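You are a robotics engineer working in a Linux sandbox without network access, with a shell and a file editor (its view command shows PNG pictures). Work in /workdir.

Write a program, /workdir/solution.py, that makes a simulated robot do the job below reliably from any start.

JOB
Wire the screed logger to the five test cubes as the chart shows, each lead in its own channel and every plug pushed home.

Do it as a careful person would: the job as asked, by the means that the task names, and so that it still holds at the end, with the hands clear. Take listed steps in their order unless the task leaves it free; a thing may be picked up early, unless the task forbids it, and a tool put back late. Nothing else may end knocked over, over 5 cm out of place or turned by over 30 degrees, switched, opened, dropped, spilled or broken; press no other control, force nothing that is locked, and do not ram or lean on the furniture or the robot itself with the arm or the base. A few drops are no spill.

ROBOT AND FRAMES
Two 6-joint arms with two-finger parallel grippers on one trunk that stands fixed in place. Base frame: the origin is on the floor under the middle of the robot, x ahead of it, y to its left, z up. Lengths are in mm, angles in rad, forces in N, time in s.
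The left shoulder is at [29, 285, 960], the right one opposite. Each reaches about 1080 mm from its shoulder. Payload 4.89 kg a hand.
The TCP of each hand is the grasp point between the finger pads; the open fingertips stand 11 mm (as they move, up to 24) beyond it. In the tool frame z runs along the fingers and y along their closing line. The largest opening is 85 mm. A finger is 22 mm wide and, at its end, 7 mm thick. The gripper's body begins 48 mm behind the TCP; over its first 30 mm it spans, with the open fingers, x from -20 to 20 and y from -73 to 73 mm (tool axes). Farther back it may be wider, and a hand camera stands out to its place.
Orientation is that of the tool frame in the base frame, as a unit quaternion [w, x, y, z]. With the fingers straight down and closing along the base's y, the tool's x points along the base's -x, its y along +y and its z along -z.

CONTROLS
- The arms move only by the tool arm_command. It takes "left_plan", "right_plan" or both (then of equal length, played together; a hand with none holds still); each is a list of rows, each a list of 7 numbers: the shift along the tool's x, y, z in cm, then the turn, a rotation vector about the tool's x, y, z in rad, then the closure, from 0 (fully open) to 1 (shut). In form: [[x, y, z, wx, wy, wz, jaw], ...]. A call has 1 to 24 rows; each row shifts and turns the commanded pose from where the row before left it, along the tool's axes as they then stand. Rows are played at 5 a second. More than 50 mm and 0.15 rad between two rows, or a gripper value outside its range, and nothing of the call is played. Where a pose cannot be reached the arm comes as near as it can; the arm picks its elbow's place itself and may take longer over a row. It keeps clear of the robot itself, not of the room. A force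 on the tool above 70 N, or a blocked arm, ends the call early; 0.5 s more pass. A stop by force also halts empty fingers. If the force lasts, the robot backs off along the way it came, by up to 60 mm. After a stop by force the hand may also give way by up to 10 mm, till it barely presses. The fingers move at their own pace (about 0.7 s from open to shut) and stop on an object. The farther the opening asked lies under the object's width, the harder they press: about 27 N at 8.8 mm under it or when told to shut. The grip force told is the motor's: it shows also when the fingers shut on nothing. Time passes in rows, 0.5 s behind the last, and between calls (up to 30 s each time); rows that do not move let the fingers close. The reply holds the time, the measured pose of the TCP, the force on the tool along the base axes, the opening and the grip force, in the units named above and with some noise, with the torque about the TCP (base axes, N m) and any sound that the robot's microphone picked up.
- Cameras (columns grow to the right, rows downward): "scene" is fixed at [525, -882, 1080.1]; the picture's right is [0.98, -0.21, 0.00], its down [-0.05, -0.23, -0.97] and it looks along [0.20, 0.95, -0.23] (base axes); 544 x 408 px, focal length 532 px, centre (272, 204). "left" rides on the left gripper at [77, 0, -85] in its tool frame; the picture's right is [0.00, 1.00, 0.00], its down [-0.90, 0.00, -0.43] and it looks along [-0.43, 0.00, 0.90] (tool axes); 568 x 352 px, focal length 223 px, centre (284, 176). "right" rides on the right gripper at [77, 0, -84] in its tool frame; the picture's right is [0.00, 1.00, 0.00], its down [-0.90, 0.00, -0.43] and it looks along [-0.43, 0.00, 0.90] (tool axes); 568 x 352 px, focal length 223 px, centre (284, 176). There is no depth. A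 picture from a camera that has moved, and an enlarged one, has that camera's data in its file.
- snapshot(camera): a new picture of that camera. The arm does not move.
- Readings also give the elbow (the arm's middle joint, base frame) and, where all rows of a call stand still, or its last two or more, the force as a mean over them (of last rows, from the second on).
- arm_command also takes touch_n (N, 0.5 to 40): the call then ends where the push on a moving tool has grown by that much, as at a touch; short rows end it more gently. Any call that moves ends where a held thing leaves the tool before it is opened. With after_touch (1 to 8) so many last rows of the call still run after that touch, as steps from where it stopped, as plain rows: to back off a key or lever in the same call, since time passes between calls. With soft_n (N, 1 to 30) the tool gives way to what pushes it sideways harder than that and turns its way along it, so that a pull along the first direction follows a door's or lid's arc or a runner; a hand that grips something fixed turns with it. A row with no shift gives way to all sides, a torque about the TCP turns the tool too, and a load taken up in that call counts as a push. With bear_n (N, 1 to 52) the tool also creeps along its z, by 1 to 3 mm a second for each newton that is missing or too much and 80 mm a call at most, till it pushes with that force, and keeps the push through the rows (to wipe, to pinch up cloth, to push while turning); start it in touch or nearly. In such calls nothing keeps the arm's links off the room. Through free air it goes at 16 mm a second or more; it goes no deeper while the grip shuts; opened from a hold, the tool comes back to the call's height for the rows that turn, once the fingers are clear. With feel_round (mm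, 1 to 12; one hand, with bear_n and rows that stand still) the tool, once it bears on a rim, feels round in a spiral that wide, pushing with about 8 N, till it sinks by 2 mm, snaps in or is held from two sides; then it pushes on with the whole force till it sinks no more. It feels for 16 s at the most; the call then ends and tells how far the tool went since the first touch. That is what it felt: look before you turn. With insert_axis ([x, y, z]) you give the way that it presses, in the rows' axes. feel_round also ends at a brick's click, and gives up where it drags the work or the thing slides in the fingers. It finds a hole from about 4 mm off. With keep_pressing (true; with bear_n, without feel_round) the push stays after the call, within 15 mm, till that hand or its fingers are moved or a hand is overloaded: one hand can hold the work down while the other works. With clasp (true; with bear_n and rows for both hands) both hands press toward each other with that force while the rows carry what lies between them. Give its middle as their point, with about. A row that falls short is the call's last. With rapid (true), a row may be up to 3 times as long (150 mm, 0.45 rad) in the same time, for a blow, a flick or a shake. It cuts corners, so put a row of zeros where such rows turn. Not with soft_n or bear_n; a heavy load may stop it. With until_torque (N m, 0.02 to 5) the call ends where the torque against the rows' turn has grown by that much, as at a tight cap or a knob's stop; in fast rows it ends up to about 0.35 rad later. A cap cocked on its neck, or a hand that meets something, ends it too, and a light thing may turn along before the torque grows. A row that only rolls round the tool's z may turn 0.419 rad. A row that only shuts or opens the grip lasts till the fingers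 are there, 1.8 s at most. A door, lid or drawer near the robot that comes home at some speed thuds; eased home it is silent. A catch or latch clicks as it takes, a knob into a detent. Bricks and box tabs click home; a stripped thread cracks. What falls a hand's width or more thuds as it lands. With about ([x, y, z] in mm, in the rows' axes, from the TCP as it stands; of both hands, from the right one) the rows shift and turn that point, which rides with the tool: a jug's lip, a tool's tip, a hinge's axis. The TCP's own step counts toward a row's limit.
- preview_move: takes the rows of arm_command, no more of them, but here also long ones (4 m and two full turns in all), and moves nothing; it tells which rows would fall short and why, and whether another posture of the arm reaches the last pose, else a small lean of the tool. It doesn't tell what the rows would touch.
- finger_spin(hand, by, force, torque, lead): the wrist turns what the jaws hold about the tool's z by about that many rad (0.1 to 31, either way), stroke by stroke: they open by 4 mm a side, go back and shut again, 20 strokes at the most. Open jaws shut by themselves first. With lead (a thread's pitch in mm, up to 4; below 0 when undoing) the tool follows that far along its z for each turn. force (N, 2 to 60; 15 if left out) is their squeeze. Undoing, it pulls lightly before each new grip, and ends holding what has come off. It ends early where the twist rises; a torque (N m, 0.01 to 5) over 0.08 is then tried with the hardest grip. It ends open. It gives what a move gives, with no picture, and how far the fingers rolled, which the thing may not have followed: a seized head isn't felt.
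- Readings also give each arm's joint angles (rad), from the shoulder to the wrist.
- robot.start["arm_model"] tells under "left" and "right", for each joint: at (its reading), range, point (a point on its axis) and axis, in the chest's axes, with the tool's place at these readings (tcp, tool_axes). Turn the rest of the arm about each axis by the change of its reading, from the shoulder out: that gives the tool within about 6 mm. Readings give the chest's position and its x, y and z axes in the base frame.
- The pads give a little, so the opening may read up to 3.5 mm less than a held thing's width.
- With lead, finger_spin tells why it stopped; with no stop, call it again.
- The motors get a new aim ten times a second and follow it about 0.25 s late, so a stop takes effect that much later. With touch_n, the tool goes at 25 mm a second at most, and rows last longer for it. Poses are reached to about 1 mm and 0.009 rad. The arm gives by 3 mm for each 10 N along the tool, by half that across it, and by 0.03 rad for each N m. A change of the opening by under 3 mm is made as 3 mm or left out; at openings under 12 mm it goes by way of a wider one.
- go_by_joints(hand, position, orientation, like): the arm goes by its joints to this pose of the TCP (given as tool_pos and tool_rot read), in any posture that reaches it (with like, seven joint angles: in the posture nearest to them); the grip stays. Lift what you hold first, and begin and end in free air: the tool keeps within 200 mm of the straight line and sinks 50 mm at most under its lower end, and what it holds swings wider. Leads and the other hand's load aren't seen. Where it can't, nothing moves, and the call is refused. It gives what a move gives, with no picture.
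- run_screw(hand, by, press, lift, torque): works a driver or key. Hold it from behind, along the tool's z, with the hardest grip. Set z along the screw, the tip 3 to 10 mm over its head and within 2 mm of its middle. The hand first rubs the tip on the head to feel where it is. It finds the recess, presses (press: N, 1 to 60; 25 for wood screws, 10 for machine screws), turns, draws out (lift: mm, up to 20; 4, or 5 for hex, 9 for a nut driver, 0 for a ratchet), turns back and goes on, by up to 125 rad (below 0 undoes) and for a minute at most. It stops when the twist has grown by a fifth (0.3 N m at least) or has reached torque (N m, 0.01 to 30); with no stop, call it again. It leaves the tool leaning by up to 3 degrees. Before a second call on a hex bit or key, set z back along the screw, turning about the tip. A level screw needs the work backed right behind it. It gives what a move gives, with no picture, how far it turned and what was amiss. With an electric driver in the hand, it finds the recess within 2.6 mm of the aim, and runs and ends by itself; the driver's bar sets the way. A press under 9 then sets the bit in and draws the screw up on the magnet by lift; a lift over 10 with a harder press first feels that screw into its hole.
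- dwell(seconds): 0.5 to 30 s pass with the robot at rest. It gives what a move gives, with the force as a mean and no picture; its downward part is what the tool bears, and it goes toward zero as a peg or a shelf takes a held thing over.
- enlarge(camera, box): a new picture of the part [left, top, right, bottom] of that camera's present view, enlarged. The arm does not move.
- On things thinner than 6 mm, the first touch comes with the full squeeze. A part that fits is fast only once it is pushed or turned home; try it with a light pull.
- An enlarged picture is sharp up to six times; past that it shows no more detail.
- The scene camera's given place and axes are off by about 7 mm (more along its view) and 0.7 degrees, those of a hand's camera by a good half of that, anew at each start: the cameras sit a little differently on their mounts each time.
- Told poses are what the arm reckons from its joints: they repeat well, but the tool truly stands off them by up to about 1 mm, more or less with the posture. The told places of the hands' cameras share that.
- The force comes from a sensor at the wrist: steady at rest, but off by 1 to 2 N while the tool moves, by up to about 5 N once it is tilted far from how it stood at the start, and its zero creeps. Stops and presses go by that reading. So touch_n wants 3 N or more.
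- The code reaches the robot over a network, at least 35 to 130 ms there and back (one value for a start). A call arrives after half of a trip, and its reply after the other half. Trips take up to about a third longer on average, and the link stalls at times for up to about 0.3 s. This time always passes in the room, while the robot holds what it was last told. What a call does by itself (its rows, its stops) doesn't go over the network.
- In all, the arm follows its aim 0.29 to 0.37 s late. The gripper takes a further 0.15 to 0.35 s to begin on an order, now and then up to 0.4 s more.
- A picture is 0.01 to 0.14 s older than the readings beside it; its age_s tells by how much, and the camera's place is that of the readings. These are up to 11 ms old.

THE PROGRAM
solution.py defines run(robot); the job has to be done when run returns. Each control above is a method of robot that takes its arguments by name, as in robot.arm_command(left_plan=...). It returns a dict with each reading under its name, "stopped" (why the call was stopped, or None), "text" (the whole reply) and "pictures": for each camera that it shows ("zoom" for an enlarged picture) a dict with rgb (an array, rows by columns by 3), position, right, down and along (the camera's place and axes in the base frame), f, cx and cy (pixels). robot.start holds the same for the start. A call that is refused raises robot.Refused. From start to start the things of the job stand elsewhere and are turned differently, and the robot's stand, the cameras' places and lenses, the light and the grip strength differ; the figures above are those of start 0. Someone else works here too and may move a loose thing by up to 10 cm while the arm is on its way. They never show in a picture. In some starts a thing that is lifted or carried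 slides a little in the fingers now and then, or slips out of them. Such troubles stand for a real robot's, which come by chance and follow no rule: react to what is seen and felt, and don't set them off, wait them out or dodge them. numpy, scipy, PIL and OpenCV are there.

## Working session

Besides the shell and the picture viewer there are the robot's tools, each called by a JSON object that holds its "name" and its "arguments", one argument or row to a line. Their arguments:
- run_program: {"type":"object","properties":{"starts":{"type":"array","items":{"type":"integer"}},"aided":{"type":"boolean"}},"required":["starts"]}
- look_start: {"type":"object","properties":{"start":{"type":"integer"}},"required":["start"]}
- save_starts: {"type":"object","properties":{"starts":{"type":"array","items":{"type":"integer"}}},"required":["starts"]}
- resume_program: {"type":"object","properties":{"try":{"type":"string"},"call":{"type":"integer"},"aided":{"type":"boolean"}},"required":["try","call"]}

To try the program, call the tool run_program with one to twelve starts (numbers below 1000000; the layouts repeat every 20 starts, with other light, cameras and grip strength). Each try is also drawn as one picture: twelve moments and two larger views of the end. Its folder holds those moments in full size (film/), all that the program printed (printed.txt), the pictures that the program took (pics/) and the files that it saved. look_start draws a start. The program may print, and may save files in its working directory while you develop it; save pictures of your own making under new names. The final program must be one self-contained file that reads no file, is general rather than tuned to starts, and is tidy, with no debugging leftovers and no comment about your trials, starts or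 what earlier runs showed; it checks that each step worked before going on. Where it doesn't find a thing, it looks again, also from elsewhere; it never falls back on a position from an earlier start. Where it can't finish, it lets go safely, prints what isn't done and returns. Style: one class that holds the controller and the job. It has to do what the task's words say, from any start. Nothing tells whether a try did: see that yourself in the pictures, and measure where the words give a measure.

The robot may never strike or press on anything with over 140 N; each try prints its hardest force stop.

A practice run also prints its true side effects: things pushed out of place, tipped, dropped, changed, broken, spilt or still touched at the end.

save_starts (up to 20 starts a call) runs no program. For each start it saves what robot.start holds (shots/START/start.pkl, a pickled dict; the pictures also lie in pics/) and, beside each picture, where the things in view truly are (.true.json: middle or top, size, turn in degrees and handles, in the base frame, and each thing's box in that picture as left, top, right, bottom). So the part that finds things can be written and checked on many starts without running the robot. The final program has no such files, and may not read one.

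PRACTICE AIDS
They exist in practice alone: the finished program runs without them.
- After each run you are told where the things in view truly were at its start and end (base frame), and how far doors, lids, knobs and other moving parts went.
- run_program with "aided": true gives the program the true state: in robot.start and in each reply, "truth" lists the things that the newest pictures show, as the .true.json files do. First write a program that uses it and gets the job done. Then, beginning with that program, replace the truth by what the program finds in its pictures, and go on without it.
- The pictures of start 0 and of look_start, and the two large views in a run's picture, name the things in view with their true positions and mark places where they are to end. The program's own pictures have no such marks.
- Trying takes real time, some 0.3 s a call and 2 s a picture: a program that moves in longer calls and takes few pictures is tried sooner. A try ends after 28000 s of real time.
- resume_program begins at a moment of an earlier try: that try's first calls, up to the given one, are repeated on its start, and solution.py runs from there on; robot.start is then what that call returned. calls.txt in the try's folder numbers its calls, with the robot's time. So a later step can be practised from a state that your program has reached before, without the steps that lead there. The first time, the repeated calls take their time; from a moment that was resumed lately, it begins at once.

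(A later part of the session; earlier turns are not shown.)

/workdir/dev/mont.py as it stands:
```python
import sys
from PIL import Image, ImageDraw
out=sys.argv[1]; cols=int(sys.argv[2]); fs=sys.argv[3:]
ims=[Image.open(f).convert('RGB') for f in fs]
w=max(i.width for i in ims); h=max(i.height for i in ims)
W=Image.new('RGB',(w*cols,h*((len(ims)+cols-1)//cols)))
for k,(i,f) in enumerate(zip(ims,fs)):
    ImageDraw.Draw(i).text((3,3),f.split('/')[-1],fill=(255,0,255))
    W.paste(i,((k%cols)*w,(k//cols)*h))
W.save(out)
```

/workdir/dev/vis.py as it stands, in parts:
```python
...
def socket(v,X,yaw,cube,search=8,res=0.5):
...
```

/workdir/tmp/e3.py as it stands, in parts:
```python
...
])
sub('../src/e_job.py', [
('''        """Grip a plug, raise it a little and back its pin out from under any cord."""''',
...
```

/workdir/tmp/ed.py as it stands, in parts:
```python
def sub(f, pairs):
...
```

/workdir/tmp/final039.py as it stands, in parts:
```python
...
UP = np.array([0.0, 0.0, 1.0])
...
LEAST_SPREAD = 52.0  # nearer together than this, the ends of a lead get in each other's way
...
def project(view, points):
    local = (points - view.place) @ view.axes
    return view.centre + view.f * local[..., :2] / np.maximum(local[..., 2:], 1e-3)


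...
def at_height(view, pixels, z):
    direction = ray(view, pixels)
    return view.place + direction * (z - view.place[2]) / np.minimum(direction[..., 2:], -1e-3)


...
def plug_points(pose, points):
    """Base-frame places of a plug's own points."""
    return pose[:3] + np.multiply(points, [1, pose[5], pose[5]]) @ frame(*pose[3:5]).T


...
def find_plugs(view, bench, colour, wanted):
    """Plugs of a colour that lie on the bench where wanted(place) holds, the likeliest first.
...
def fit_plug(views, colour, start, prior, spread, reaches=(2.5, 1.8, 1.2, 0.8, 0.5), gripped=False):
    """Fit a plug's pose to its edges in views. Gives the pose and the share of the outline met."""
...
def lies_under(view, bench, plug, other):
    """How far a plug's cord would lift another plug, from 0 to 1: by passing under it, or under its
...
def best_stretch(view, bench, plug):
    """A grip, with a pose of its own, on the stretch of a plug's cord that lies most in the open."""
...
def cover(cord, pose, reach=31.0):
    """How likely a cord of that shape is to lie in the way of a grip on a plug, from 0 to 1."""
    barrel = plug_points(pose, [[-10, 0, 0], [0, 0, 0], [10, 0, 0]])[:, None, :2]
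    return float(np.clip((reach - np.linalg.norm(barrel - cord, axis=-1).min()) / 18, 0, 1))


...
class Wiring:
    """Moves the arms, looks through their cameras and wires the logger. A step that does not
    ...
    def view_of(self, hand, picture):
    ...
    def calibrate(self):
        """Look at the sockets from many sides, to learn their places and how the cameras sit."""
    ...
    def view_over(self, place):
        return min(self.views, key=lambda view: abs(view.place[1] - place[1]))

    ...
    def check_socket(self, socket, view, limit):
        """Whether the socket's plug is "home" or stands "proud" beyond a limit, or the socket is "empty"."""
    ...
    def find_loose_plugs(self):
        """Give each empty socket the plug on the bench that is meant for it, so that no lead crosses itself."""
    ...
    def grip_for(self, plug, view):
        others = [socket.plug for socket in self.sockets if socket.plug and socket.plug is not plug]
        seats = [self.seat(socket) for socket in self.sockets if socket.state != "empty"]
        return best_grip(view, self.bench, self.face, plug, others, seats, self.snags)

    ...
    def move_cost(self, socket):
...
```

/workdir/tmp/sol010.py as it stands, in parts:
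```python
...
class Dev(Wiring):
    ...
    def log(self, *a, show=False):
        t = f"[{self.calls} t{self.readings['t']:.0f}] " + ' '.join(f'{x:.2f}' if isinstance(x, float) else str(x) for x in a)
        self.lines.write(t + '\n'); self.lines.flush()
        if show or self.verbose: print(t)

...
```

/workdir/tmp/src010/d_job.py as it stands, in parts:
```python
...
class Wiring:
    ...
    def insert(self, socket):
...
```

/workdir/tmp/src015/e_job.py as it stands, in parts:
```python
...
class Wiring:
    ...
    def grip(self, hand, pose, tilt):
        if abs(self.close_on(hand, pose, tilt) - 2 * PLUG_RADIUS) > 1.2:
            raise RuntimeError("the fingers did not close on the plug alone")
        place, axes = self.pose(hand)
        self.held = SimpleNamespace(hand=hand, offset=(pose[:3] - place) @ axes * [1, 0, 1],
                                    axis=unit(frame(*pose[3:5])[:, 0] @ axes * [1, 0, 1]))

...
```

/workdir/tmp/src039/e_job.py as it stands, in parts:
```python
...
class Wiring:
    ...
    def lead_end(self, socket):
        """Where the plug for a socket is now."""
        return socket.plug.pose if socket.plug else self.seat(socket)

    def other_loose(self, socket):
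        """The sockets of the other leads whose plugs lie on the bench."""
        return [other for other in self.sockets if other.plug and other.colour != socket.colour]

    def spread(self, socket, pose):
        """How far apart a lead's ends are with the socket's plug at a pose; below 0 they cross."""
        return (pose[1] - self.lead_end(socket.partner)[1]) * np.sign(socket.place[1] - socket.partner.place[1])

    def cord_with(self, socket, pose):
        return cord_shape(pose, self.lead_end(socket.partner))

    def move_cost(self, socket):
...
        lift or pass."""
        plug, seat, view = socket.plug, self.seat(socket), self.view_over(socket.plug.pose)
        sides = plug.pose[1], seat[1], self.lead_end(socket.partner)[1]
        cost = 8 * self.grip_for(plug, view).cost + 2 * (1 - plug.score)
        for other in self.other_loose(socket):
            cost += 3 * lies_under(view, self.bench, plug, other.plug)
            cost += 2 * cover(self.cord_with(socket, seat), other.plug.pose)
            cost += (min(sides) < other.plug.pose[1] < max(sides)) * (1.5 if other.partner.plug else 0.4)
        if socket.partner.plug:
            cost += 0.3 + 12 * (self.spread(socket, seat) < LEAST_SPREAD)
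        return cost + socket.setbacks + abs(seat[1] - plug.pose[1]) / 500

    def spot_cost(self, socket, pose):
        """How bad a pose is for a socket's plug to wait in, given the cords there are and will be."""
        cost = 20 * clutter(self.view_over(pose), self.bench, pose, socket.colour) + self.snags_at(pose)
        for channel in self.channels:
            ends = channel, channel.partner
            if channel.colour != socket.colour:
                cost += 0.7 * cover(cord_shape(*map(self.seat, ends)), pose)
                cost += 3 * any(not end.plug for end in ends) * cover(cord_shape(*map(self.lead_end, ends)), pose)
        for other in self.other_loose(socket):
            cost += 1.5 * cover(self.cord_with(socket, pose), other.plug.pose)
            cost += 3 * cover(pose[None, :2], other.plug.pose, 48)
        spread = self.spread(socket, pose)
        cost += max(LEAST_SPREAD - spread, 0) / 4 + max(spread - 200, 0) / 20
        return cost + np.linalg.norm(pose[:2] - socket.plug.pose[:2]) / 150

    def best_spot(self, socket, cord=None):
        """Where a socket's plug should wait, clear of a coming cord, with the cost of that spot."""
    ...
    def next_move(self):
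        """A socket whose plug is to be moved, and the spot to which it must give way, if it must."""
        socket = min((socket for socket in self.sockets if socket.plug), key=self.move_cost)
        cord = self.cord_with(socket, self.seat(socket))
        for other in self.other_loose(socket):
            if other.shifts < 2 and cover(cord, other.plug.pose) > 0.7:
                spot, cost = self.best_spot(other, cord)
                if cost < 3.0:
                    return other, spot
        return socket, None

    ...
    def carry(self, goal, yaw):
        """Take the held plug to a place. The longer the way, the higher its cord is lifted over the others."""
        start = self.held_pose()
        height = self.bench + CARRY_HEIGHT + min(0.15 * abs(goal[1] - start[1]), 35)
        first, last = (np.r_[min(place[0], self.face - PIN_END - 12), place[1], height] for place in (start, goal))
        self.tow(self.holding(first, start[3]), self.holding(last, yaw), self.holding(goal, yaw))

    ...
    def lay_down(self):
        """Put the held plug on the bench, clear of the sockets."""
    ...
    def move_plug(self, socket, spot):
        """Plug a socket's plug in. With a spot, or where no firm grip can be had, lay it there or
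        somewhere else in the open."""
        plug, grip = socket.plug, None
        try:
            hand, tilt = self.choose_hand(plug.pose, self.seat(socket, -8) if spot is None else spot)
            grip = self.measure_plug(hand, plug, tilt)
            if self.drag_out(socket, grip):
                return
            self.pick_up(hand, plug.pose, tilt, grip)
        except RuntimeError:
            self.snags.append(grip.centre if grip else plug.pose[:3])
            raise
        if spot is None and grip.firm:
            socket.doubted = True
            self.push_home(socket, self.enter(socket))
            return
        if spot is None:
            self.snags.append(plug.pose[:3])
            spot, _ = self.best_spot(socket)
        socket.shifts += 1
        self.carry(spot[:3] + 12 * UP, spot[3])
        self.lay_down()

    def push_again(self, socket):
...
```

View /workdir/tmp/m.png

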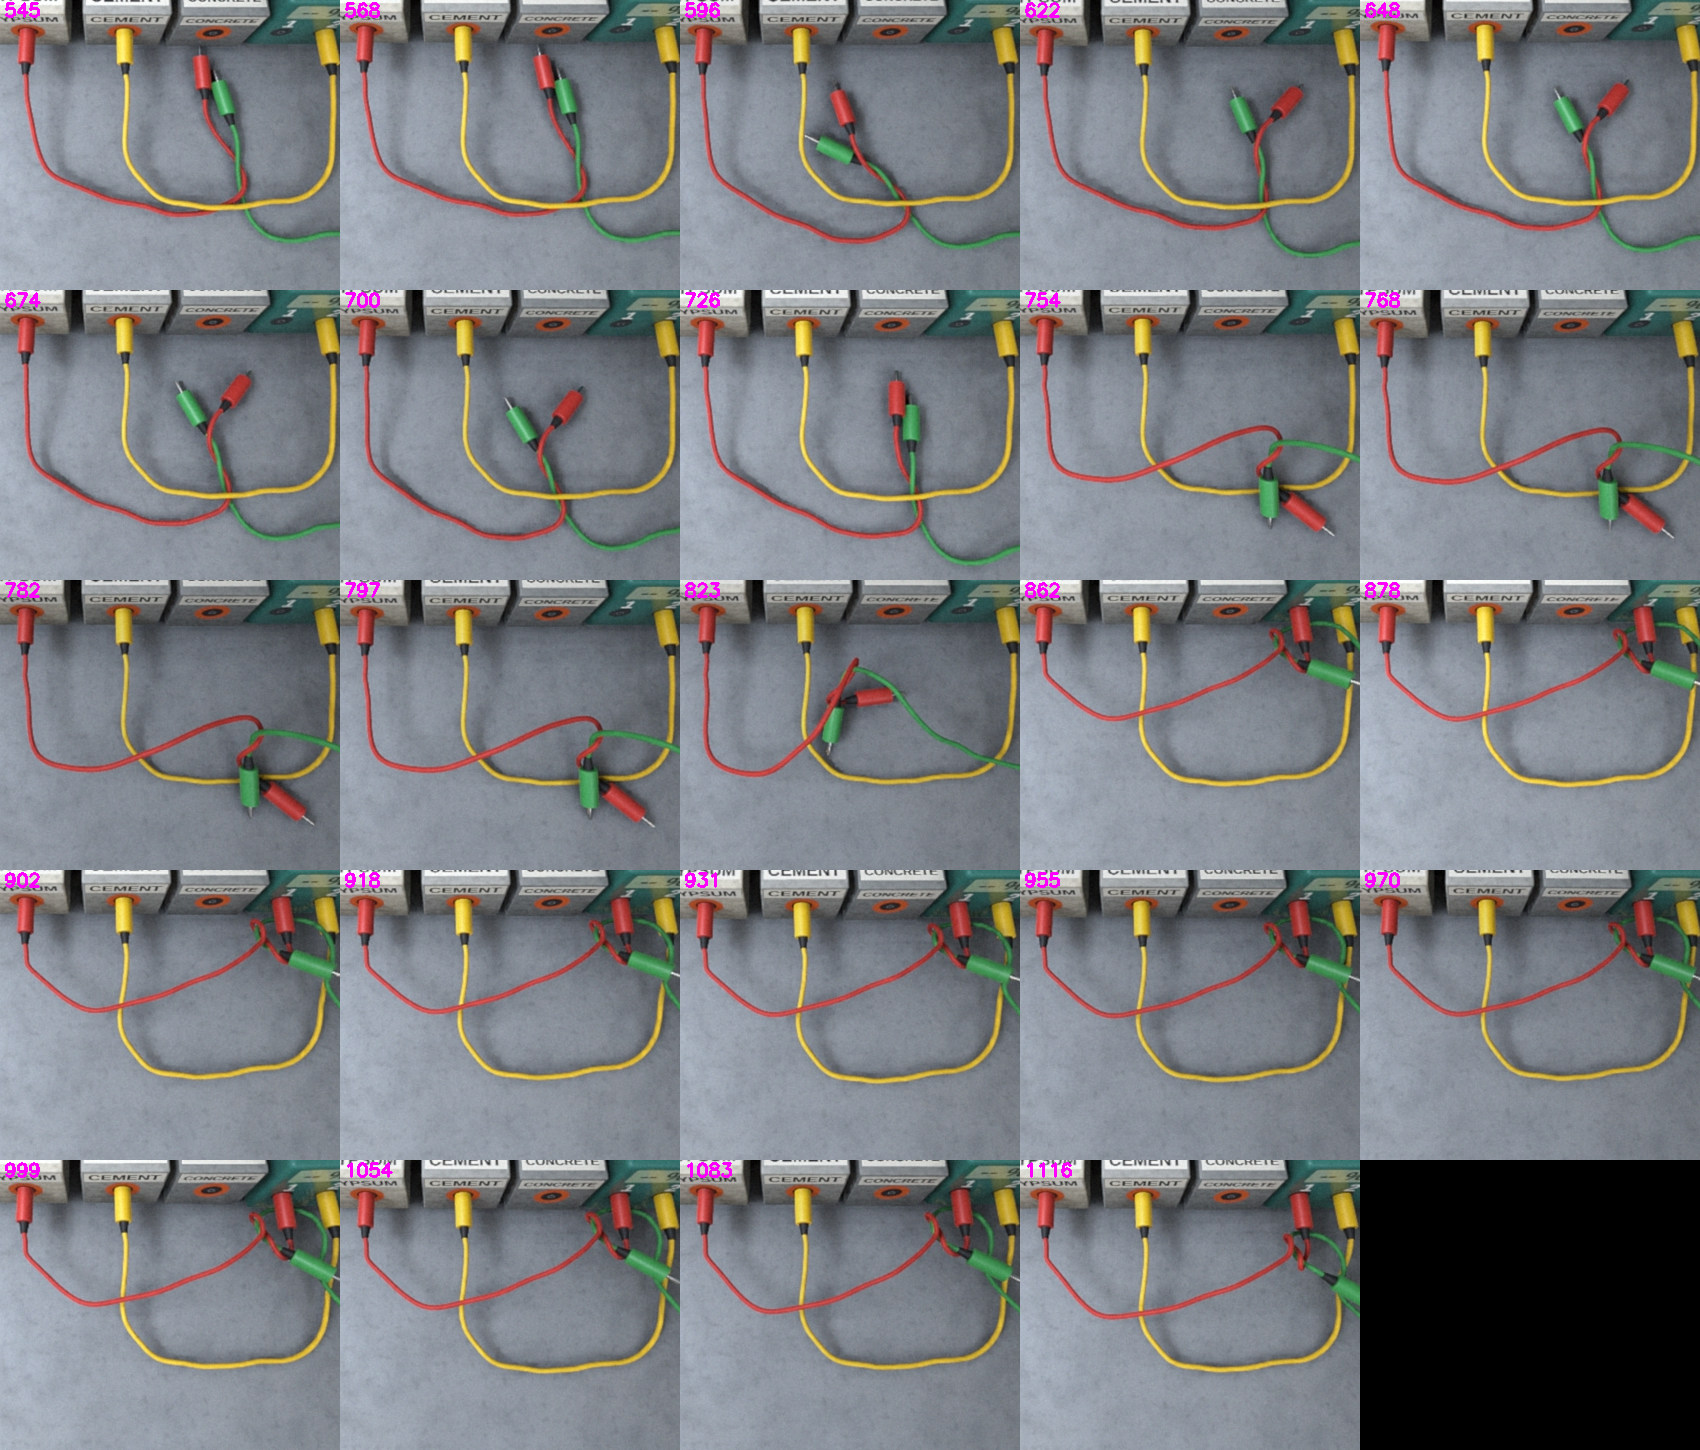

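```bash
cd /workdir; ls dev; cat > dev/offline.py <<'E'
"""Rebuild calibration and overview states of a final-build run from its pics."""
import sys,glob,json,cv2,numpy as np,importlib.util,itertools
from types import SimpleNamespace
def load_src():
    s='\n\n\n'.join(open(f).read() for f in sorted(glob.glob('/workdir/src/[a-z]_*.py'))); g={}
    exec(compile(s,'src','exec'),g); return SimpleNamespace(**g)
S=load_src()
def pics(run):
    out=[]
    for j in sorted(glob.glob(f'/workdir/runs/{run}/pics/*.json'),key=lambda s:int(s.split('/')[-1].split('_')[0])):
        d=json.load(open(j)); n,name=j.split('/')[-1][:-5].split('_',1); d.update(n=int(n),name=name,file=j[:-5]+'.png'); out.append(d)
    return out
def view(job,hand,d):
    d=dict(d,rgb=cv2.imread(d['file'])[...,::-1]); return job.view_of(hand,d)
def calibrated(run):
    job=S.Wiring.__new__(S.Wiring); job.camera_errors={h:np.zeros(6) for h in S.SIDE}; job.snags=[]; job.views=[]
    P=[d for d in pics(run) if d['n']>0 and d['name'] in('left','right')]; it=iter(P)
    def look(hand,*a):
        d=next(it); assert d['name']==hand; return view(job,hand,d)
    job.look=look
    for f in('move','travel','set_opening','take_turn'): setattr(job,f,lambda *a,**k:None)
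    job.calibrate()
    job.sockets=job.cubes+job.channels; names={c[0]:c for c in S.COLOURS}
    for s,c in zip(job.sockets,'rygwbrybgw'): s.colour=names[c]; s.place[0]=job.face
    for s in job.sockets: s.partner=[o for o in job.sockets if o.colour==s.colour and o is not s][0]
    return job
def overviews(run):
    Z=[d for d in pics(run) if d['name']=='zoom' and 1065<d['position'][2]<1200 and d['along'][2]<-0.85 and d['along'][0]<-0.3]
    return list(zip(Z[::2],Z[1::2]))
def stock(job,pair):
    job.views=[view(job,h,d) for h,d in zip(S.SIDE,pair)]
    for s in job.sockets: s.state='empty' if job.check_socket(s,job.view_over(s.place),99)=='empty' else 'home'
    job.find_loose_plugs()
def name(s): return s.colour[0]+('L' if s.place[1]>s.partner.place[1] else 'R')
def fake_log(run):
    job=calibrated(run); L=[f'[0 t0] cal face {job.face:.2f} bench {job.bench:.2f} y0 {job.channels[2].place[1]:.2f}']
    L+=[f'[0 t0] cube {c.place.round(1)}' for c in job.cubes]+[f'   look 0 {h} {job.camera_errors[h].round(4).tolist()}' for h in S.SIDE]
    calls=[int(l.split()[0]) for l in open(f'/workdir/runs/{run}/calls.txt') if l.split()[-1] in('enlarge','snapshot')]
    at={d['n']:c for d,c in zip([d for d in pics(run) if d['n']>0],calls)}
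    for pair in overviews(run)[:int(sys.argv[2])]:
        stock(job,pair); st=''.join(s.state[0] for s in job.sockets)
        L.append(f"[{at[pair[1]['n']]+1} t0] state {st} pic {pair[0]['n']} "+' '.join(f"{name(s)}:{job.move_cost(s):.1f}/{(g:=job.grip_for(s.plug,job.view_over(s.plug.pose))).station}/{g.cost:.2f}" for s in job.sockets if s.plug)); print(L[-1])
    open(f'/workdir/runs/{run}/log.txt','w').write('\n'.join(L)+'\n')
if __name__=='__main__': fake_log(sys.argv[1])
E
python dev/offline.py 039_start52836 22
```

```text
base.py
build.sh
kin.py
lib.py
m1.py
mont.py
show.py
t1.py
t10.py
t11.py
t12.py
t13.py
t14.py
t15.py
t2.py
t20.py
t21.py
t22.py
t23.py
t24.py
t25.py
t26.py
t3.py
t4.py
t5.py
t6.py
t7.py
t8.py
t9.py
tops.py
tops2.py
v1.py
vis.py
wrap.py
```

```bash
cd /workdir; python - <<'E'
import sys; sys.path.insert(0,'dev'); from offline import *
for d in pics('039_start52836'):
    if d['n'] in(101,)or 101<d['n']<112: print(d['n'],d['name'],d['position'],d['along'])
E
```

```text
101 zoom [763.3, 300.0, 1073.3] [0.3215, -0.0042, -0.9469]
106 zoom [763.9, -98.6, 1074.5] [0.3172, -0.0008, -0.9484]
```

```bash
cd /workdir; sed -i "s/d\['along'\]\[0\]<-0.3/0.29<d['along'][0]<0.35/" dev/offline.py; python dev/offline.py 039_start52836 22
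```

```text
[88 t0] state eeeeeeeeee pic 101 rL:2.0/-4/0.00 yL:15.1/-4/0.00 gL:2.5/-4/0.00 wR:5.1/-4/0.11 bR:12.4/-4/0.00 rR:6.4/-4/0.00 yR:7.0/-4/0.00 bL:3.7/-4/0.00 gR:2.0/-4/0.00 wL:2.2/-28/0.17
[113 t0] state eeeeeeeeee pic 132 rL:2.0/-4/0.00 yL:15.0/-4/0.00 gL:2.4/-4/0.00 wR:5.4/-4/0.00 bR:0.4/-4/0.00 rR:6.4/-4/0.00 yR:7.0/-4/0.00 bL:6.2/-4/0.08 gR:2.0/-4/0.00 wL:3.3/-4/0.06
[148 t0] state eeeeheeeee pic 173 rL:2.0/-4/0.00 yL:15.1/-4/0.00 gL:2.4/-4/0.00 wR:5.6/-4/0.00 rR:6.4/-4/0.00 yR:7.0/-4/0.00 bL:5.9/-4/0.08 gR:2.0/-4/0.00 wL:4.2/-28/0.17
[183 t0] state heeeheeeee pic 212 yL:12.6/-4/0.00 gL:2.4/-4/0.00 wR:6.8/-28/0.17 rR:7.4/-4/0.00 yR:3.9/-4/0.00 bL:6.0/-4/0.09 gR:2.0/-4/0.00 wL:4.2/-28/0.17
[218 t0] state heeeheeehe pic 251 yL:12.6/-4/0.00 gL:6.0/-8/0.17 wR:5.4/-4/0.00 rR:11.4/4/0.86 yR:1.6/-4/0.00 bL:6.1/-4/0.10 wL:4.0/-4/0.13
[254 t0] state heeehehehe pic 290 yL:0.9/-4/0.00 gL:6.0/-8/0.15 wR:5.5/-4/0.02 rR:10.3/4/0.86 bL:5.9/-4/0.07 wL:4.7/31/0.25
[289 t0] state hheehehehe pic 328 gL:6.0/-8/0.18 wR:5.4/-4/0.00 rR:10.5/4/0.94 bL:6.0/-4/0.08 wL:4.7/31/0.25
[316 t0] state hheehehehe pic 356 gL:6.4/-8/0.21 wR:0.8/-4/0.00 rR:10.3/12/0.90 bL:5.2/-4/0.00 wL:2.7/12/0.18
[352 t0] state hhehhehehe pic 394 gL:5.1/-8/0.18 rR:10.5/4/0.93 bL:2.6/-4/0.00 wL:2.8/31/0.25
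[379 t0] state hhehhehehe pic 423 gL:4.6/-8/0.15 rR:14.2/12/1.15 bL:0.2/-4/0.00 wL:1.9/-4/0.00
[413 t0] state hhehhehhhe pic 459 gL:4.3/-8/0.11 rR:13.2/12/1.02 wL:0.3/-4/0.00
[448 t0] state hhehhehhhh pic 495 gL:4.5/-8/0.19 rR:11.8/12/1.09
[470 t0] state hhehhehhhh pic 518 gL:4.7/-8/0.20 rR:9.1/12/0.75
[496 t0] state hhehhehhhh pic 545 gL:4.6/-8/0.18 rR:7.3/12/0.53
[518 t0] state hhehhehhhh pic 568 gL:8.0/-14/0.61 rR:6.9/12/0.49
[545 t0] state hhehhehhhh pic 596 gL:4.9/12/0.22 rR:4.3/-4/0.00
[570 t0] state hhehhehhhh pic 622 gL:4.3/4/0.15 rR:3.2/-4/0.00
[595 t0] state hhehhehhhh pic 648 gL:4.2/-4/0.13 rR:3.0/-4/0.00
[620 t0] state hhehhehhhh pic 674 gL:5.2/-4/0.13 rR:3.0/-4/0.00
[645 t0] state hhehhehhhh pic 700 gL:5.5/-4/0.06 rR:3.2/-4/0.00
[671 t0] state hhehhehhhh pic 726 gL:11.1/-20/0.91 rR:7.0/31/0.25
[698 t0] state hhehhehhhh pic 754 gL:6.9/31/0.25 rR:5.6/12/0.17
```

```bash
cd /workdir; cat > tmp/o1.py <<'E'
import sys; sys.path.insert(0,'dev'); from offline import *
np.set_printoptions(precision=1,suppress=True)
run='039_start52836'; job=calibrated(run); P=pics(run); T=[]
for pair in overviews(run):
    if not 495<=pair[0]['n']<=726: continue
    stock(job,pair); d=[p for p in P if p['n']>pair[1]['n']][0]; v=view(job,'left',d)
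    mid=S.at_height(v,np.array([284,176.]),job.bench+7)
    s=min((s for s in job.sockets if s.plug),key=lambda s:np.linalg.norm(s.plug.pose[:3]-mid)); plug=s.plug; p0=plug.pose.copy()
    found=S.find_plugs(v,job.bench,plug.colour,lambda place:np.linalg.norm(place-plug.pose[:3])<25)
    pose=min(found,key=lambda o:np.linalg.norm(o.pose-plug.pose)/50-o.score).pose
    plug.pose,met=S.fit_plug([v],plug.colour,pose,pose,[20,20,2,.5,.05,.03]); g=job.grip_for(plug,v); st=S.best_stretch(job.view_over(plug.pose),job.bench,plug)
    print(pair[0]['n'],name(s),p0[:3],plug.pose[:3],np.degrees(plug.pose[3]).round(),'met %.2f'%met,'grip',g.station,'%.2f'%g.cost,'stretch %.2f'%st.cost)
    im=v.rgb.astype(np.uint8).copy()
    for p in S.plug_points(plug.pose,[[g.station+a,g.aside+q*(g.opening/2+b),0] for a in(-11,0,11) for q in(1,-1) for b in(0,7)]): cv2.circle(im,tuple(S.project(v,p).astype(int)),3,(0,255,255),-1)
    im=im[::-1,::-1,::-1][:,110:460].copy(); cv2.putText(im,str(pair[0]['n']),(4,16),0,.6,(255,0,255),2); T.append(im)
cv2.imwrite('tmp/m.png',np.vstack([np.hstack(T[:5]),np.hstack(T[5:10])]))
E
python tmp/o1.py
```

```text
495 rR [860.2 196.4 747.1] [858.5 197.4 749.7] -9.0 met 0.94 grip 12 0.71 stretch 0.96
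518 rR [860.4 199.5 747.1] [858.5 200.8 749.5] -4.0 met 0.96 grip 12 0.60 stretch 0.88
545 rR [860.  199.7 747.1] [858.6 199.9 749.9] 1.0 met 0.99 grip 12 0.55 stretch 0.99
568 rR [858.3 197.  747.1] [857.2 197.5 749.2] 7.0 met 0.91 grip 12 0.49 stretch 1.46
596 gL [789.8 243.5 747.1] [790.3 245.9 746. ] 63.0 met 0.67 grip 12 0.17 stretch 0.46
622 gL [820.9 183.2 747.1] [821.1 184.1 747.7] 14.0 met 0.81 grip 4 0.15 stretch 0.48
648 gL [818.2 198.3 747.1] [817.2 199.  749.2] 21.0 met 0.84 grip 4 0.15 stretch 0.47
674 gL [817.1 212.3 747.1] [816.8 213.8 748.6] 25.0 met 0.81 grip 4 0.15 stretch 0.47
700 rR [822.  179.2 747.1] [819.1 182.1 749.2] -43.0 met 0.95 grip -4 0.00 stretch 0.48
726 gL [806.  177.9 747.1] [804.6 178.7 750.5] -9.0 met 0.90 grip -20 0.68 stretch 0.46
```

View /workdir/tmp/m.png

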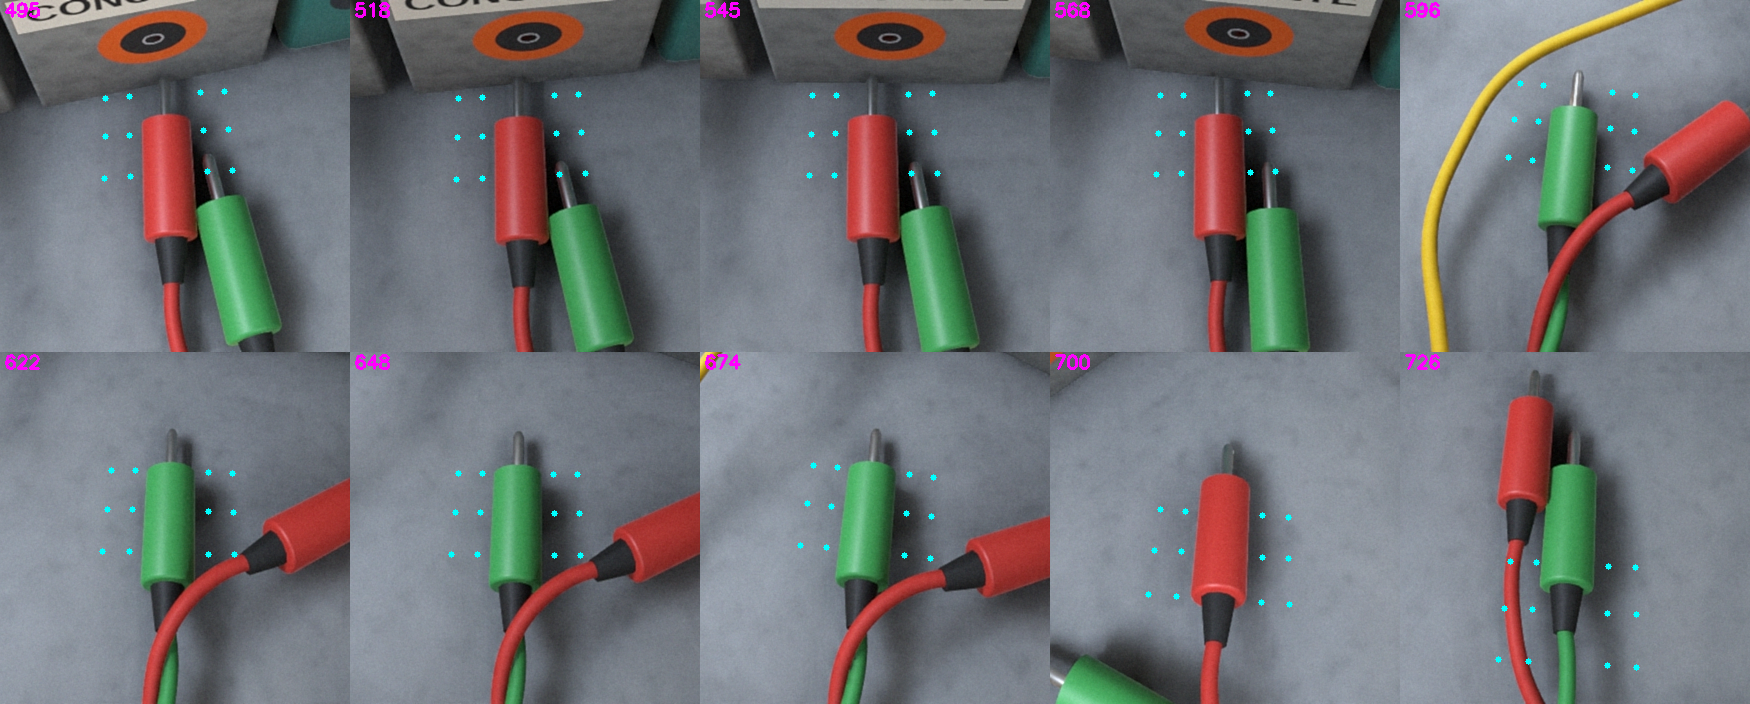

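```bash
cd /workdir/tmp; cat > e4.py <<'E'
from ed import sub
sub('../src/e_job.py', [
("    def move_cost(self, socket):", "    def spot_cost(", '''    def grip_cost(self, socket):
        return self.grip_for(socket.plug, self.view_over(socket.plug.pose)).cost

    def lifts(self, socket, other):
        return lies_under(self.view_over(socket.plug.pose), self.bench, socket.plug, other.plug)

    def move_cost(self, socket):
        """How awkward it is to fill a socket next: for its own plug, and for those that its cord will
        lift or pass. Ends that cross go first, as a pull at the far ends would draw them together."""
        plug, seat, partner = socket.plug, self.seat(socket), socket.partner
        sides = plug.pose[1], seat[1], self.lead_end(partner)[1]
        cost = 8 * self.grip_cost(socket) + 2 * (1 - plug.score)
        for other in self.other_loose(socket):
            cost += 3 * self.lifts(socket, other) + 2 * cover(self.cord_with(socket, seat), other.plug.pose)
            cost += (min(sides) < other.plug.pose[1] < max(sides)) * (1.5 if other.partner.plug else 0.4)
            if partner.plug:
                cost += 2.5 * max(self.lifts(partner, other), self.lifts(other, partner))
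        if partner.plug:
            cost += 0.3 + 12 * (self.spread(socket, seat) < LEAST_SPREAD)
        return cost + socket.setbacks + abs(seat[1] - plug.pose[1]) / 500

'''),
("""        return cost + np.linalg.norm(pose[:2] - socket.plug.pose[:2]) / 150
""", """        way = np.linalg.norm(pose[:2] - socket.plug.pose[:2])
        return cost + way / 150 + (way < 15)
"""),
("""            if other.shifts < 2 and cover(cord, other.plug.pose) > 0.7:
""", """            willing = other.shifts + 2 * other.setbacks < 2 and self.grip_cost(other) < 0.35
            if willing and cover(cord, other.plug.pose) > 0.7:
"""),
("""            self.snags.append(plug.pose[:3])
            spot, _ = self.best_spot(socket)
        socket.shifts += 1
        self.carry(spot[:3] + 12 * UP, spot[3])
        self.lay_down()
""", """            self.snags.append(grip.centre)
            spot, _ = self.best_spot(socket)
        self.carry(spot[:3] + 12 * UP, spot[3])
        self.lay_down()
        socket.shifts, socket.setbacks = socket.shifts + 1, 0
"""),
])
E
python e4.py; cd ..; python dev/offline.py 039_start52836 22 | cut -c1-230
```

```text
[88 t0] state eeeeeeeeee pic 101 rL:4.4/-4/0.00 yL:15.1/-4/0.00 gL:2.5/-4/0.00 wR:5.1/-4/0.11 bR:14.9/-4/0.00 rR:6.4/-4/0.00 yR:7.0/-4/0.00 bL:3.7/-4/0.00 gR:4.4/-4/0.00 wL:4.7/-28/0.17
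[113 t0] state eeeeeeeeee pic 132 rL:4.4/-4/0.00 yL:15.0/-4/0.00 gL:2.4/-4/0.00 wR:5.4/-4/0.00 bR:2.9/-4/0.00 rR:6.4/-4/0.00 yR:7.0/-4/0.00 bL:6.2/-4/0.08 gR:4.4/-4/0.00 wL:5.8/-4/0.06
[148 t0] state eeeeheeeee pic 173 rL:4.5/-4/0.00 yL:15.1/-4/0.00 gL:2.4/-4/0.00 wR:5.6/-4/0.00 rR:6.4/-4/0.00 yR:7.0/-4/0.00 bL:5.9/-4/0.08 gR:4.4/-4/0.00 wL:6.7/-28/0.17
[183 t0] state heeeheeeee pic 212 yL:12.6/-4/0.00 gL:2.4/-4/0.00 wR:6.8/-28/0.17 rR:7.4/-4/0.00 yR:3.9/-4/0.00 bL:6.0/-4/0.09 gR:3.8/-4/0.00 wL:6.7/-28/0.17
[218 t0] state heeeheeehe pic 251 yL:12.6/-4/0.00 gL:6.0/-8/0.17 wR:5.4/-4/0.00 rR:11.4/4/0.86 yR:1.6/-4/0.00 bL:6.1/-4/0.10 wL:6.5/-4/0.13
[254 t0] state heeehehehe pic 290 yL:0.9/-4/0.00 gL:6.0/-8/0.15 wR:5.5/-4/0.02 rR:10.3/4/0.86 bL:5.9/-4/0.07 wL:7.2/31/0.25
[289 t0] state hheehehehe pic 328 gL:6.0/-8/0.18 wR:5.4/-4/0.00 rR:10.5/4/0.94 bL:6.0/-4/0.08 wL:7.2/31/0.25
[316 t0] state hheehehehe pic 356 gL:6.4/-8/0.21 wR:0.8/-4/0.00 rR:10.3/12/0.90 bL:5.2/-4/0.00 wL:2.7/12/0.18
[352 t0] state hhehhehehe pic 394 gL:5.1/-8/0.18 rR:10.5/4/0.93 bL:2.6/-4/0.00 wL:2.8/31/0.25
[379 t0] state hhehhehehe pic 423 gL:4.6/-8/0.15 rR:14.2/12/1.15 bL:0.2/-4/0.00 wL:1.9/-4/0.00
[413 t0] state hhehhehhhe pic 459 gL:4.3/-8/0.11 rR:13.2/12/1.02 wL:0.3/-4/0.00
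[448 t0] state hhehhehhhh pic 495 gL:4.5/-8/0.19 rR:11.8/12/1.09
[470 t0] state hhehhehhhh pic 518 gL:4.7/-8/0.20 rR:9.1/12/0.75
[496 t0] state hhehhehhhh pic 545 gL:4.6/-8/0.18 rR:7.3/12/0.53
[518 t0] state hhehhehhhh pic 568 gL:8.0/-14/0.61 rR:6.9/12/0.49
[545 t0] state hhehhehhhh pic 596 gL:4.9/12/0.22 rR:4.3/-4/0.00
[570 t0] state hhehhehhhh pic 622 gL:4.3/4/0.15 rR:3.2/-4/0.00
[595 t0] state hhehhehhhh pic 648 gL:4.2/-4/0.13 rR:3.0/-4/0.00
[620 t0] state hhehhehhhh pic 674 gL:5.2/-4/0.13 rR:3.0/-4/0.00
[645 t0] state hhehhehhhh pic 700 gL:5.5/-4/0.06 rR:3.2/-4/0.00
[671 t0] state hhehhehhhh pic 726 gL:11.1/-20/0.91 rR:7.0/31/0.25
[698 t0] state hhehhehhhh pic 754 gL:6.9/31/0.25 rR:5.6/12/0.17
```

```bash
cd /workdir; sed -i "s/    def __init__(self, robot):\n        self.lines/XX/" dev/wrap.py; dev/build.sh quiet 039_start52836 448
```

```text
{'face': 888.03, 'bench': 740.09, 'y0': 59.06, 'cubes': [[888.0, 356.3, 775.1], [888.0, 273.3, 775.5], [888.0, 195.3, 775.3], [888.0, -77.0, 775.1], [888.0, -155.1, 775.1]], 'errors': {'left': [-1.7486, -1.0196, -3.6685, -0.0043, -0.0011, -0.0002], 'right': [0.2478, 2.0236, 3.9327, -0.0005, 0.0016, 0.0045]}, 'state': 'hhehhehhhh', 'yank': 0}
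1683 lines
```

{"name": "resume_program", "arguments": {
  "try": "039_start52836",
  "call": 448
}}

```text
start 52836: the program ran to its end; ended at 3662 s after 1609 calls; force stops 0; side effects: none; picture: runs/040_start52836/film.png
truly, at the start (base frame, mm): red lead middle [734.0, 211.0, 744.0]; red plug middle [812.0, 278.0, 747.0], turned -67.0 degrees; red plug middle [836.0, 223.0, 747.0], turned -67.0 degrees; yellow lead middle [611.0, 398.0, 729.0]; yellow plug middle [711.0, 406.0, 747.0], turned -102.0 degrees; yellow plug middle [699.0, 346.0, 747.0], turned -102.0 degrees; blue lead middle [655.0, -179.0, 741.0]; blue plug middle [748.0, -134.0, 747.0], turned -81.0 degrees; blue plug middle [757.0, -192.0, 747.0], turned -81.0 degrees; green lead middle [701.0, 162.0, 743.0]; green plug middle [804.0, 149.0, 747.0], turned -113.0 degrees; green plug middle [779.0, 95.0, 747.0], turned -114.0 degrees; white lead middle [740.0, -83.0, 743.0]; white plug middle [819.0, -18.0, 747.0], turned -67.0 degrees; white plug middle [843.0, -73.0, 747.0], turned -67.0 degrees; cement cube middle [923.0, 274.0, 775.0], turned -90.0 degrees
truly, at the end (base frame, mm): red lead middle [758.0, 294.0, 750.0]; red plug middle [876.0, 358.0, 775.0], turned -90.0 degrees; red plug middle [820.0, 169.0, 748.0], turned -133.0 degrees; yellow lead middle [737.0, 207.0, 757.0]; yellow plug middle [875.0, 265.0, 775.0], turned -90.0 degrees; yellow plug middle [782.0, 89.0, 775.0], turned -108.0 degrees; blue lead middle [741.0, -58.0, 759.0]; blue plug middle [770.0, 52.0, 775.0], turned -107.0 degrees; blue plug middle [876.0, -154.0, 775.0], turned -91.0 degrees; green lead middle [733.0, 120.0, 754.0]; green plug middle [874.0, 191.0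, 775.0], turned -88.0 degrees; green plug middle [758.0, 17.0, 775.0], turned -108.0 degrees; white lead middle [731.0, -31.0, 755.0]; white plug middle [746.0, -19.0, 775.0], turned -108.0 degrees; white plug middle [876.0, -76.0, 775.0], turned -90.0 degrees; dark stain pot middle [713.0, 665.0, 763.0], turned -90.0 degrees
[1617 t3662] END hhhhheeeee gL rR !the way down.! rR !push it aside.! rR !the way down.! rR SHED DRAG socke sockh sockp sockh socke !was not found.! socke socke !was not found.! socke socke !was not found.! socke socke !was not found.! socke wL @-28 !lead is caught.! wL !lead is caught.! rR !the way down.! wL @-20 !lead is caught.! >bL !lead is caught.! wL @-14 !lead is caught.! yR !lead is caught.! wL @-28 DRAG !lead is caught.! rR !the way down.! bL @-14 !lead is caught.! wL @4 !lead is caught.! rR @4 !the way down.! wL @-28 !lead is caught.! yR !lead is caught.! rR @12 !the way down.! yR @-28 !lead is caught.! bL !lead is caught.! wL @-28 !lead is caught.! rR @4 !the way down.! bL @-14 !lead is caught.! yR @-14 !lea
```

```bash
cd /workdir; dev/build.sh quiet 039_start52836 671
```

```text
{'face': 888.03, 'bench': 740.09, 'y0': 59.06, 'cubes': [[888.0, 356.3, 775.1], [888.0, 273.3, 775.5], [888.0, 195.3, 775.3], [888.0, -77.0, 775.1], [888.0, -155.1, 775.1]], 'errors': {'left': [-1.7486, -1.0196, -3.6685, -0.0043, -0.0011, -0.0002], 'right': [0.2478, 2.0236, 3.9327, -0.0005, 0.0016, 0.0045]}, 'state': 'hhehhehhhh', 'yank': 0}
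1683 lines
```

{"name": "resume_program", "arguments": {
  "try": "039_start52836",
  "call": 671
}}

```text
start 52836: the program ran to its end; ended at 1632 s after 202 calls; force stops 0; side effects: none; picture: runs/041_start52836/film.png
truly, at the start (base frame, mm): red lead middle [734.0, 211.0, 744.0]; red plug middle [812.0, 278.0, 747.0], turned -67.0 degrees; red plug middle [836.0, 223.0, 747.0], turned -67.0 degrees; yellow lead middle [611.0, 398.0, 729.0]; yellow plug middle [711.0, 406.0, 747.0], turned -102.0 degrees; yellow plug middle [699.0, 346.0, 747.0], turned -102.0 degrees; blue lead middle [655.0, -179.0, 741.0]; blue plug middle [748.0, -134.0, 747.0], turned -81.0 degrees; blue plug middle [757.0, -192.0, 747.0], turned -81.0 degrees; green lead middle [701.0, 162.0, 743.0]; green plug middle [804.0, 149.0, 747.0], turned -113.0 degrees; green plug middle [779.0, 95.0, 747.0], turned -114.0 degrees; white lead middle [740.0, -83.0, 743.0]; white plug middle [819.0, -18.0, 747.0], turned -67.0 degrees; white plug middle [843.0, -73.0, 747.0], turned -67.0 degrees; cement cube middle [923.0, 274.0, 775.0], turned -90.0 degrees
truly, at the end (base frame, mm): red lead middle [791.0, 241.0, 753.0]; red plug middle [876.0, 358.0, 775.0], turned -89.0 degrees; red plug middle [876.0, 136.0, 775.0], turned -91.0 degrees; yellow lead middle [782.0, 186.0, 754.0]; yellow plug middle [876.0, 273.0, 775.0], turned -90.0 degrees; yellow plug middle [876.0, 98.0, 775.0], turned -90.0 degrees; blue lead middle [786.0, -50.0, 762.0]; blue plug middle [876.0, 59.0, 775.0], turned -90.0 degrees; blue plug middle [876.0, -154.0, 775.0], turned -90.0 degrees; green lead middle [784.0, 88.0, 757.0]; green plug middle [876.0, 196.0, 775.0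], turned -90.0 degrees; green plug middle [876.0, 22.0, 775.0], turned -90.0 degrees; white lead middle [780.0, -37.0, 757.0]; white plug middle [876.0, -16.0, 775.0], turned -90.0 degrees; white plug middle [876.0, -76.0, 775.0], turned -90.0 degrees; dark stain pot middle [713.0, 665.0, 763.0], turned -90.0 degrees
[200 t1632] END hhhhhhhhhh rR @31 rR gL !be made out.! gL @-20 DRAG gL @31 !the plug alone.! gL @-28 gL
```

```bash
cd /workdir; ls runs | tail -4; grep -v '^      socket\|look' runs/040_start52836/log.txt | awk '/ACT rR/{c++} c>=4' | head -48 | cut -c1-170; ls runs/040_start52836/*Ltop.jpg | head -8
```

```text
039_start77157
039_start913459
040_start52836
041_start52836
[110 t1017] ACT rR
[111 t1017] hand left 0.24 [872.4 153.8 747.1] -36.00 -> [881.  135.1 775.1]
   112 t1021.6 left n=13 {} pos [911.1, 125.1, 877.5] F [-0.2, 1.0, -0.4] op 84.9  
   113 t1022.7 left n=2 {} pos [911.0, 125.4, 877.6] F [-0.2, 1.2, -0.4] op 84.9  
   115 t1024.3 left n=4 {} pos [862.6, 162.1, 838.8] F [0.3, 0.7, -0.6] op 21.2  
[116 t1024] plug red [867.2 158.4 751.9] [-39.3 -15.3] 1.01 met 0.90 clutter 1.11 grip (-4, -1.1, 18.8, True) true None
   117 t1027.9 left n=13 {} pos [559.9, 420.3, 1020.0] F [0.9, 0.8, -0.8] op 21.2  
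[118 t1028] hand left 0.24 [794.2 177.9 747.1] -1.62 -> [794.2 177.9 747.1]
   119 t1031.0 left n=12 {} pos [779.0, 179.5, 815.3] F [0.3, 0.8, 0.0] op 15.2  
   120 t1033.1 left n=5 {'touch_n': 5} pos [785.5, 179.1, 784.5] F [0.2, 0.7, -0.2] op 15.2  
   121 t1034.2 left n=2 {} pos [786.1, 178.1, 782.7] F [0.0, 0.7, -0.1] op 15.2  
   122 t1037.6 left n=14 {'touch_n': 3.5} pos [790.3, 179.2, 766.7] F [0.3, 0.6, 0.9] op 15.2 stopped in row 14 (left hand): the force on the tool changed 
   123 t1038.6 left n=2 {} pos [790.1, 179.0, 767.2] F [0.3, 0.5, 0.5] op 15.2  
   124 t1040.1 left n=2 {} pos [790.1, 179.1, 767.5] F [0.7, 0.6, 0.6] op 3.2  
[124 t1040] grip miss(tool) [-0.8  1.1 -0.6] op 3.20 force 29.20
   125 t1043.4 left n=8 {'touch_n': 4.5} pos [736.1, 186.1, 772.9] F [0.7, 0.3, -1.1] op 3.2  
   126 t1044.8 left n=4 {'touch_n': 3.5} pos [736.1, 186.1, 766.1] F [0.7, 0.8, 0.8] op 3.2 stopped in row 4 (left hand): the force on the tool changed  
   127 t1046.5 left n=2 {} pos [736.2, 186.2, 766.1] F [1.1, 1.0, 0.0] op 22.8  
   128 t1048.2 left n=5 {} pos [726.0, 186.6, 809.1] F [1.8, 1.3, -1.1] op 22.8  
   129 t1050.0 left n=7 {'touch_n': 3.5} pos [721.8, 186.2, 830.3] F [2.3, 0.1, -1.3] op 22.8 stopped in row 4 (left hand): the force on the tool changed  
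   130 t1052.0 left n=2 {} pos [720.4, 186.6, 829.5] F [0.5, 0.9, -1.0] op 84.9  
[130 t1052] SHED
[130 t1052] DRAG [794.2 177.9] -1.62 1.07
   131 t1054.9 left n=11 {} pos [559.5, 420.7, 1019.1] F [0.1, 0.1, -0.8] op 84.9  
   132 t1057.3 left n=9 {} pos [829.0, 299.3, 980.0] F [0.3, 1.0, -0.5] op 84.9  
   133 t1058.4 left n=2 {} pos [829.1, 299.1, 979.8] F [0.5, 1.1, -0.7] op 84.9  
   135 t1060.9 left n=9 {} pos [559.7, 420.6, 1019.8] F [0.6, 0.8, -0.5] op 84.9  
   136 t1064.0 right n=12 {} pos [830.3, -97.4, 981.8] F [-0.7, 0.3, -0.3] op 85.1  
   137 t1065.0 right n=2 {} pos [830.2, -97.3, 982.9] F [-0.9, 0.3, -0.8] op 85.1  
   139 t1068.1 right n=12 {} pos [560.6, -420.7, 1021.0] F [-0.5, 0.3, -0.1] op 85.1  
[139 t1068] SOCKET far yellow home -> empty 0.12 -0.02 5.41
   140 t1071.0 left n=10 {} pos [822.0, 274.7, 894.8] F [-0.2, 0.9, -0.2] op 84.9  
   141 t1072.0 left n=2 {} pos [822.0, 274.9, 894.8] F [-0.2, 0.9, -0.2] op 84.9  
   143 t1073.2 left n=2 {} pos [801.4, 303.8, 895.1] F [0.3, -0.1, -0.4] op 84.9  
   144 t1074.2 left n=2 {} pos [801.4, 304.0, 895.2] F [-0.1, 0.2, -0.4] op 84.9  
   146 t1075.8 left n=4 {} pos [751.7, 243.7, 965.5] F [0.2, 0.7, -1.0] op 84.9  
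   147 t1076.8 left n=2 {} pos [751.8, 243.8, 965.4] F [-0.1, 0.5, -0.7] op 84.9  
[148 t1077] cube [826.  252.7 775.5] yaw 13.83 dx -61.98
   149 t1079.2 left n=6 {} pos [789.4, 252.9, 829.8] F [0.0, 0.5, 0.1] op 30.8  
   150 t1081.6 left n=2 {'touch_n': 5} pos [789.5, 252.4, 790.2] F [-0.1, 0.8, 0.0] op 30.8  
   152 t1091.3 left n=42 {'touch_n': 16} pos [868.7, 254.6, 790.1] F [-1.2, 3.0, -1.0] op 31.5 stopped in row 18 (left hand): the force on the tool changed 
   153 t1092.6 left n=3 {} pos [856.6, 254.2, 790.0] F [0.4, 0.2, -0.6] op 31.3  
   154 t1094.4 left n=6 {} pos [759.1, 252.3, 895.1] F [0.3, 0.0, -0.5] op 31.3  
   155 t1096.1 left n=2 {} pos [759.3, 252.4, 894.8] F [0.0, 0.1, -0.5] op 85.1  
   157 t1097.2 left n=2 {} pos [738.8, 282.2, 894.5] F [-0.2, 0.3, -0.5] op 85.1  
   158 t1098.2 left n=2 {} pos [738.7, 282.4, 894.7] F [-0.2, 0.4, -0.3] op 85.1  
[159 t1098] cube [884.3 263.3 775.5] yaw 1.64 dx -3.70
   160 t1101.2 left n=6 {} pos [847.7, 262.9, 829.7] F [0.0, 0.6, -0.3] op 31.5  
runs/040_start52836/d0012_Ltop.jpg
runs/040_start52836/d0048_Ltop.jpg
runs/040_start52836/d0068_Ltop.jpg
runs/040_start52836/d0090_Ltop.jpg
runs/040_start52836/d0110_Ltop.jpg
runs/040_start52836/d0139_Ltop.jpg
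runs/040_start52836/d0240_Ltop.jpg
runs/040_start52836/d0266_Ltop.jpg
```

```bash
cd /workdir; python dev/mont.py tmp/m.png 3 $(ls runs/040_start52836/*Ltop.jpg | head -6)
```

```text
(no output)
```

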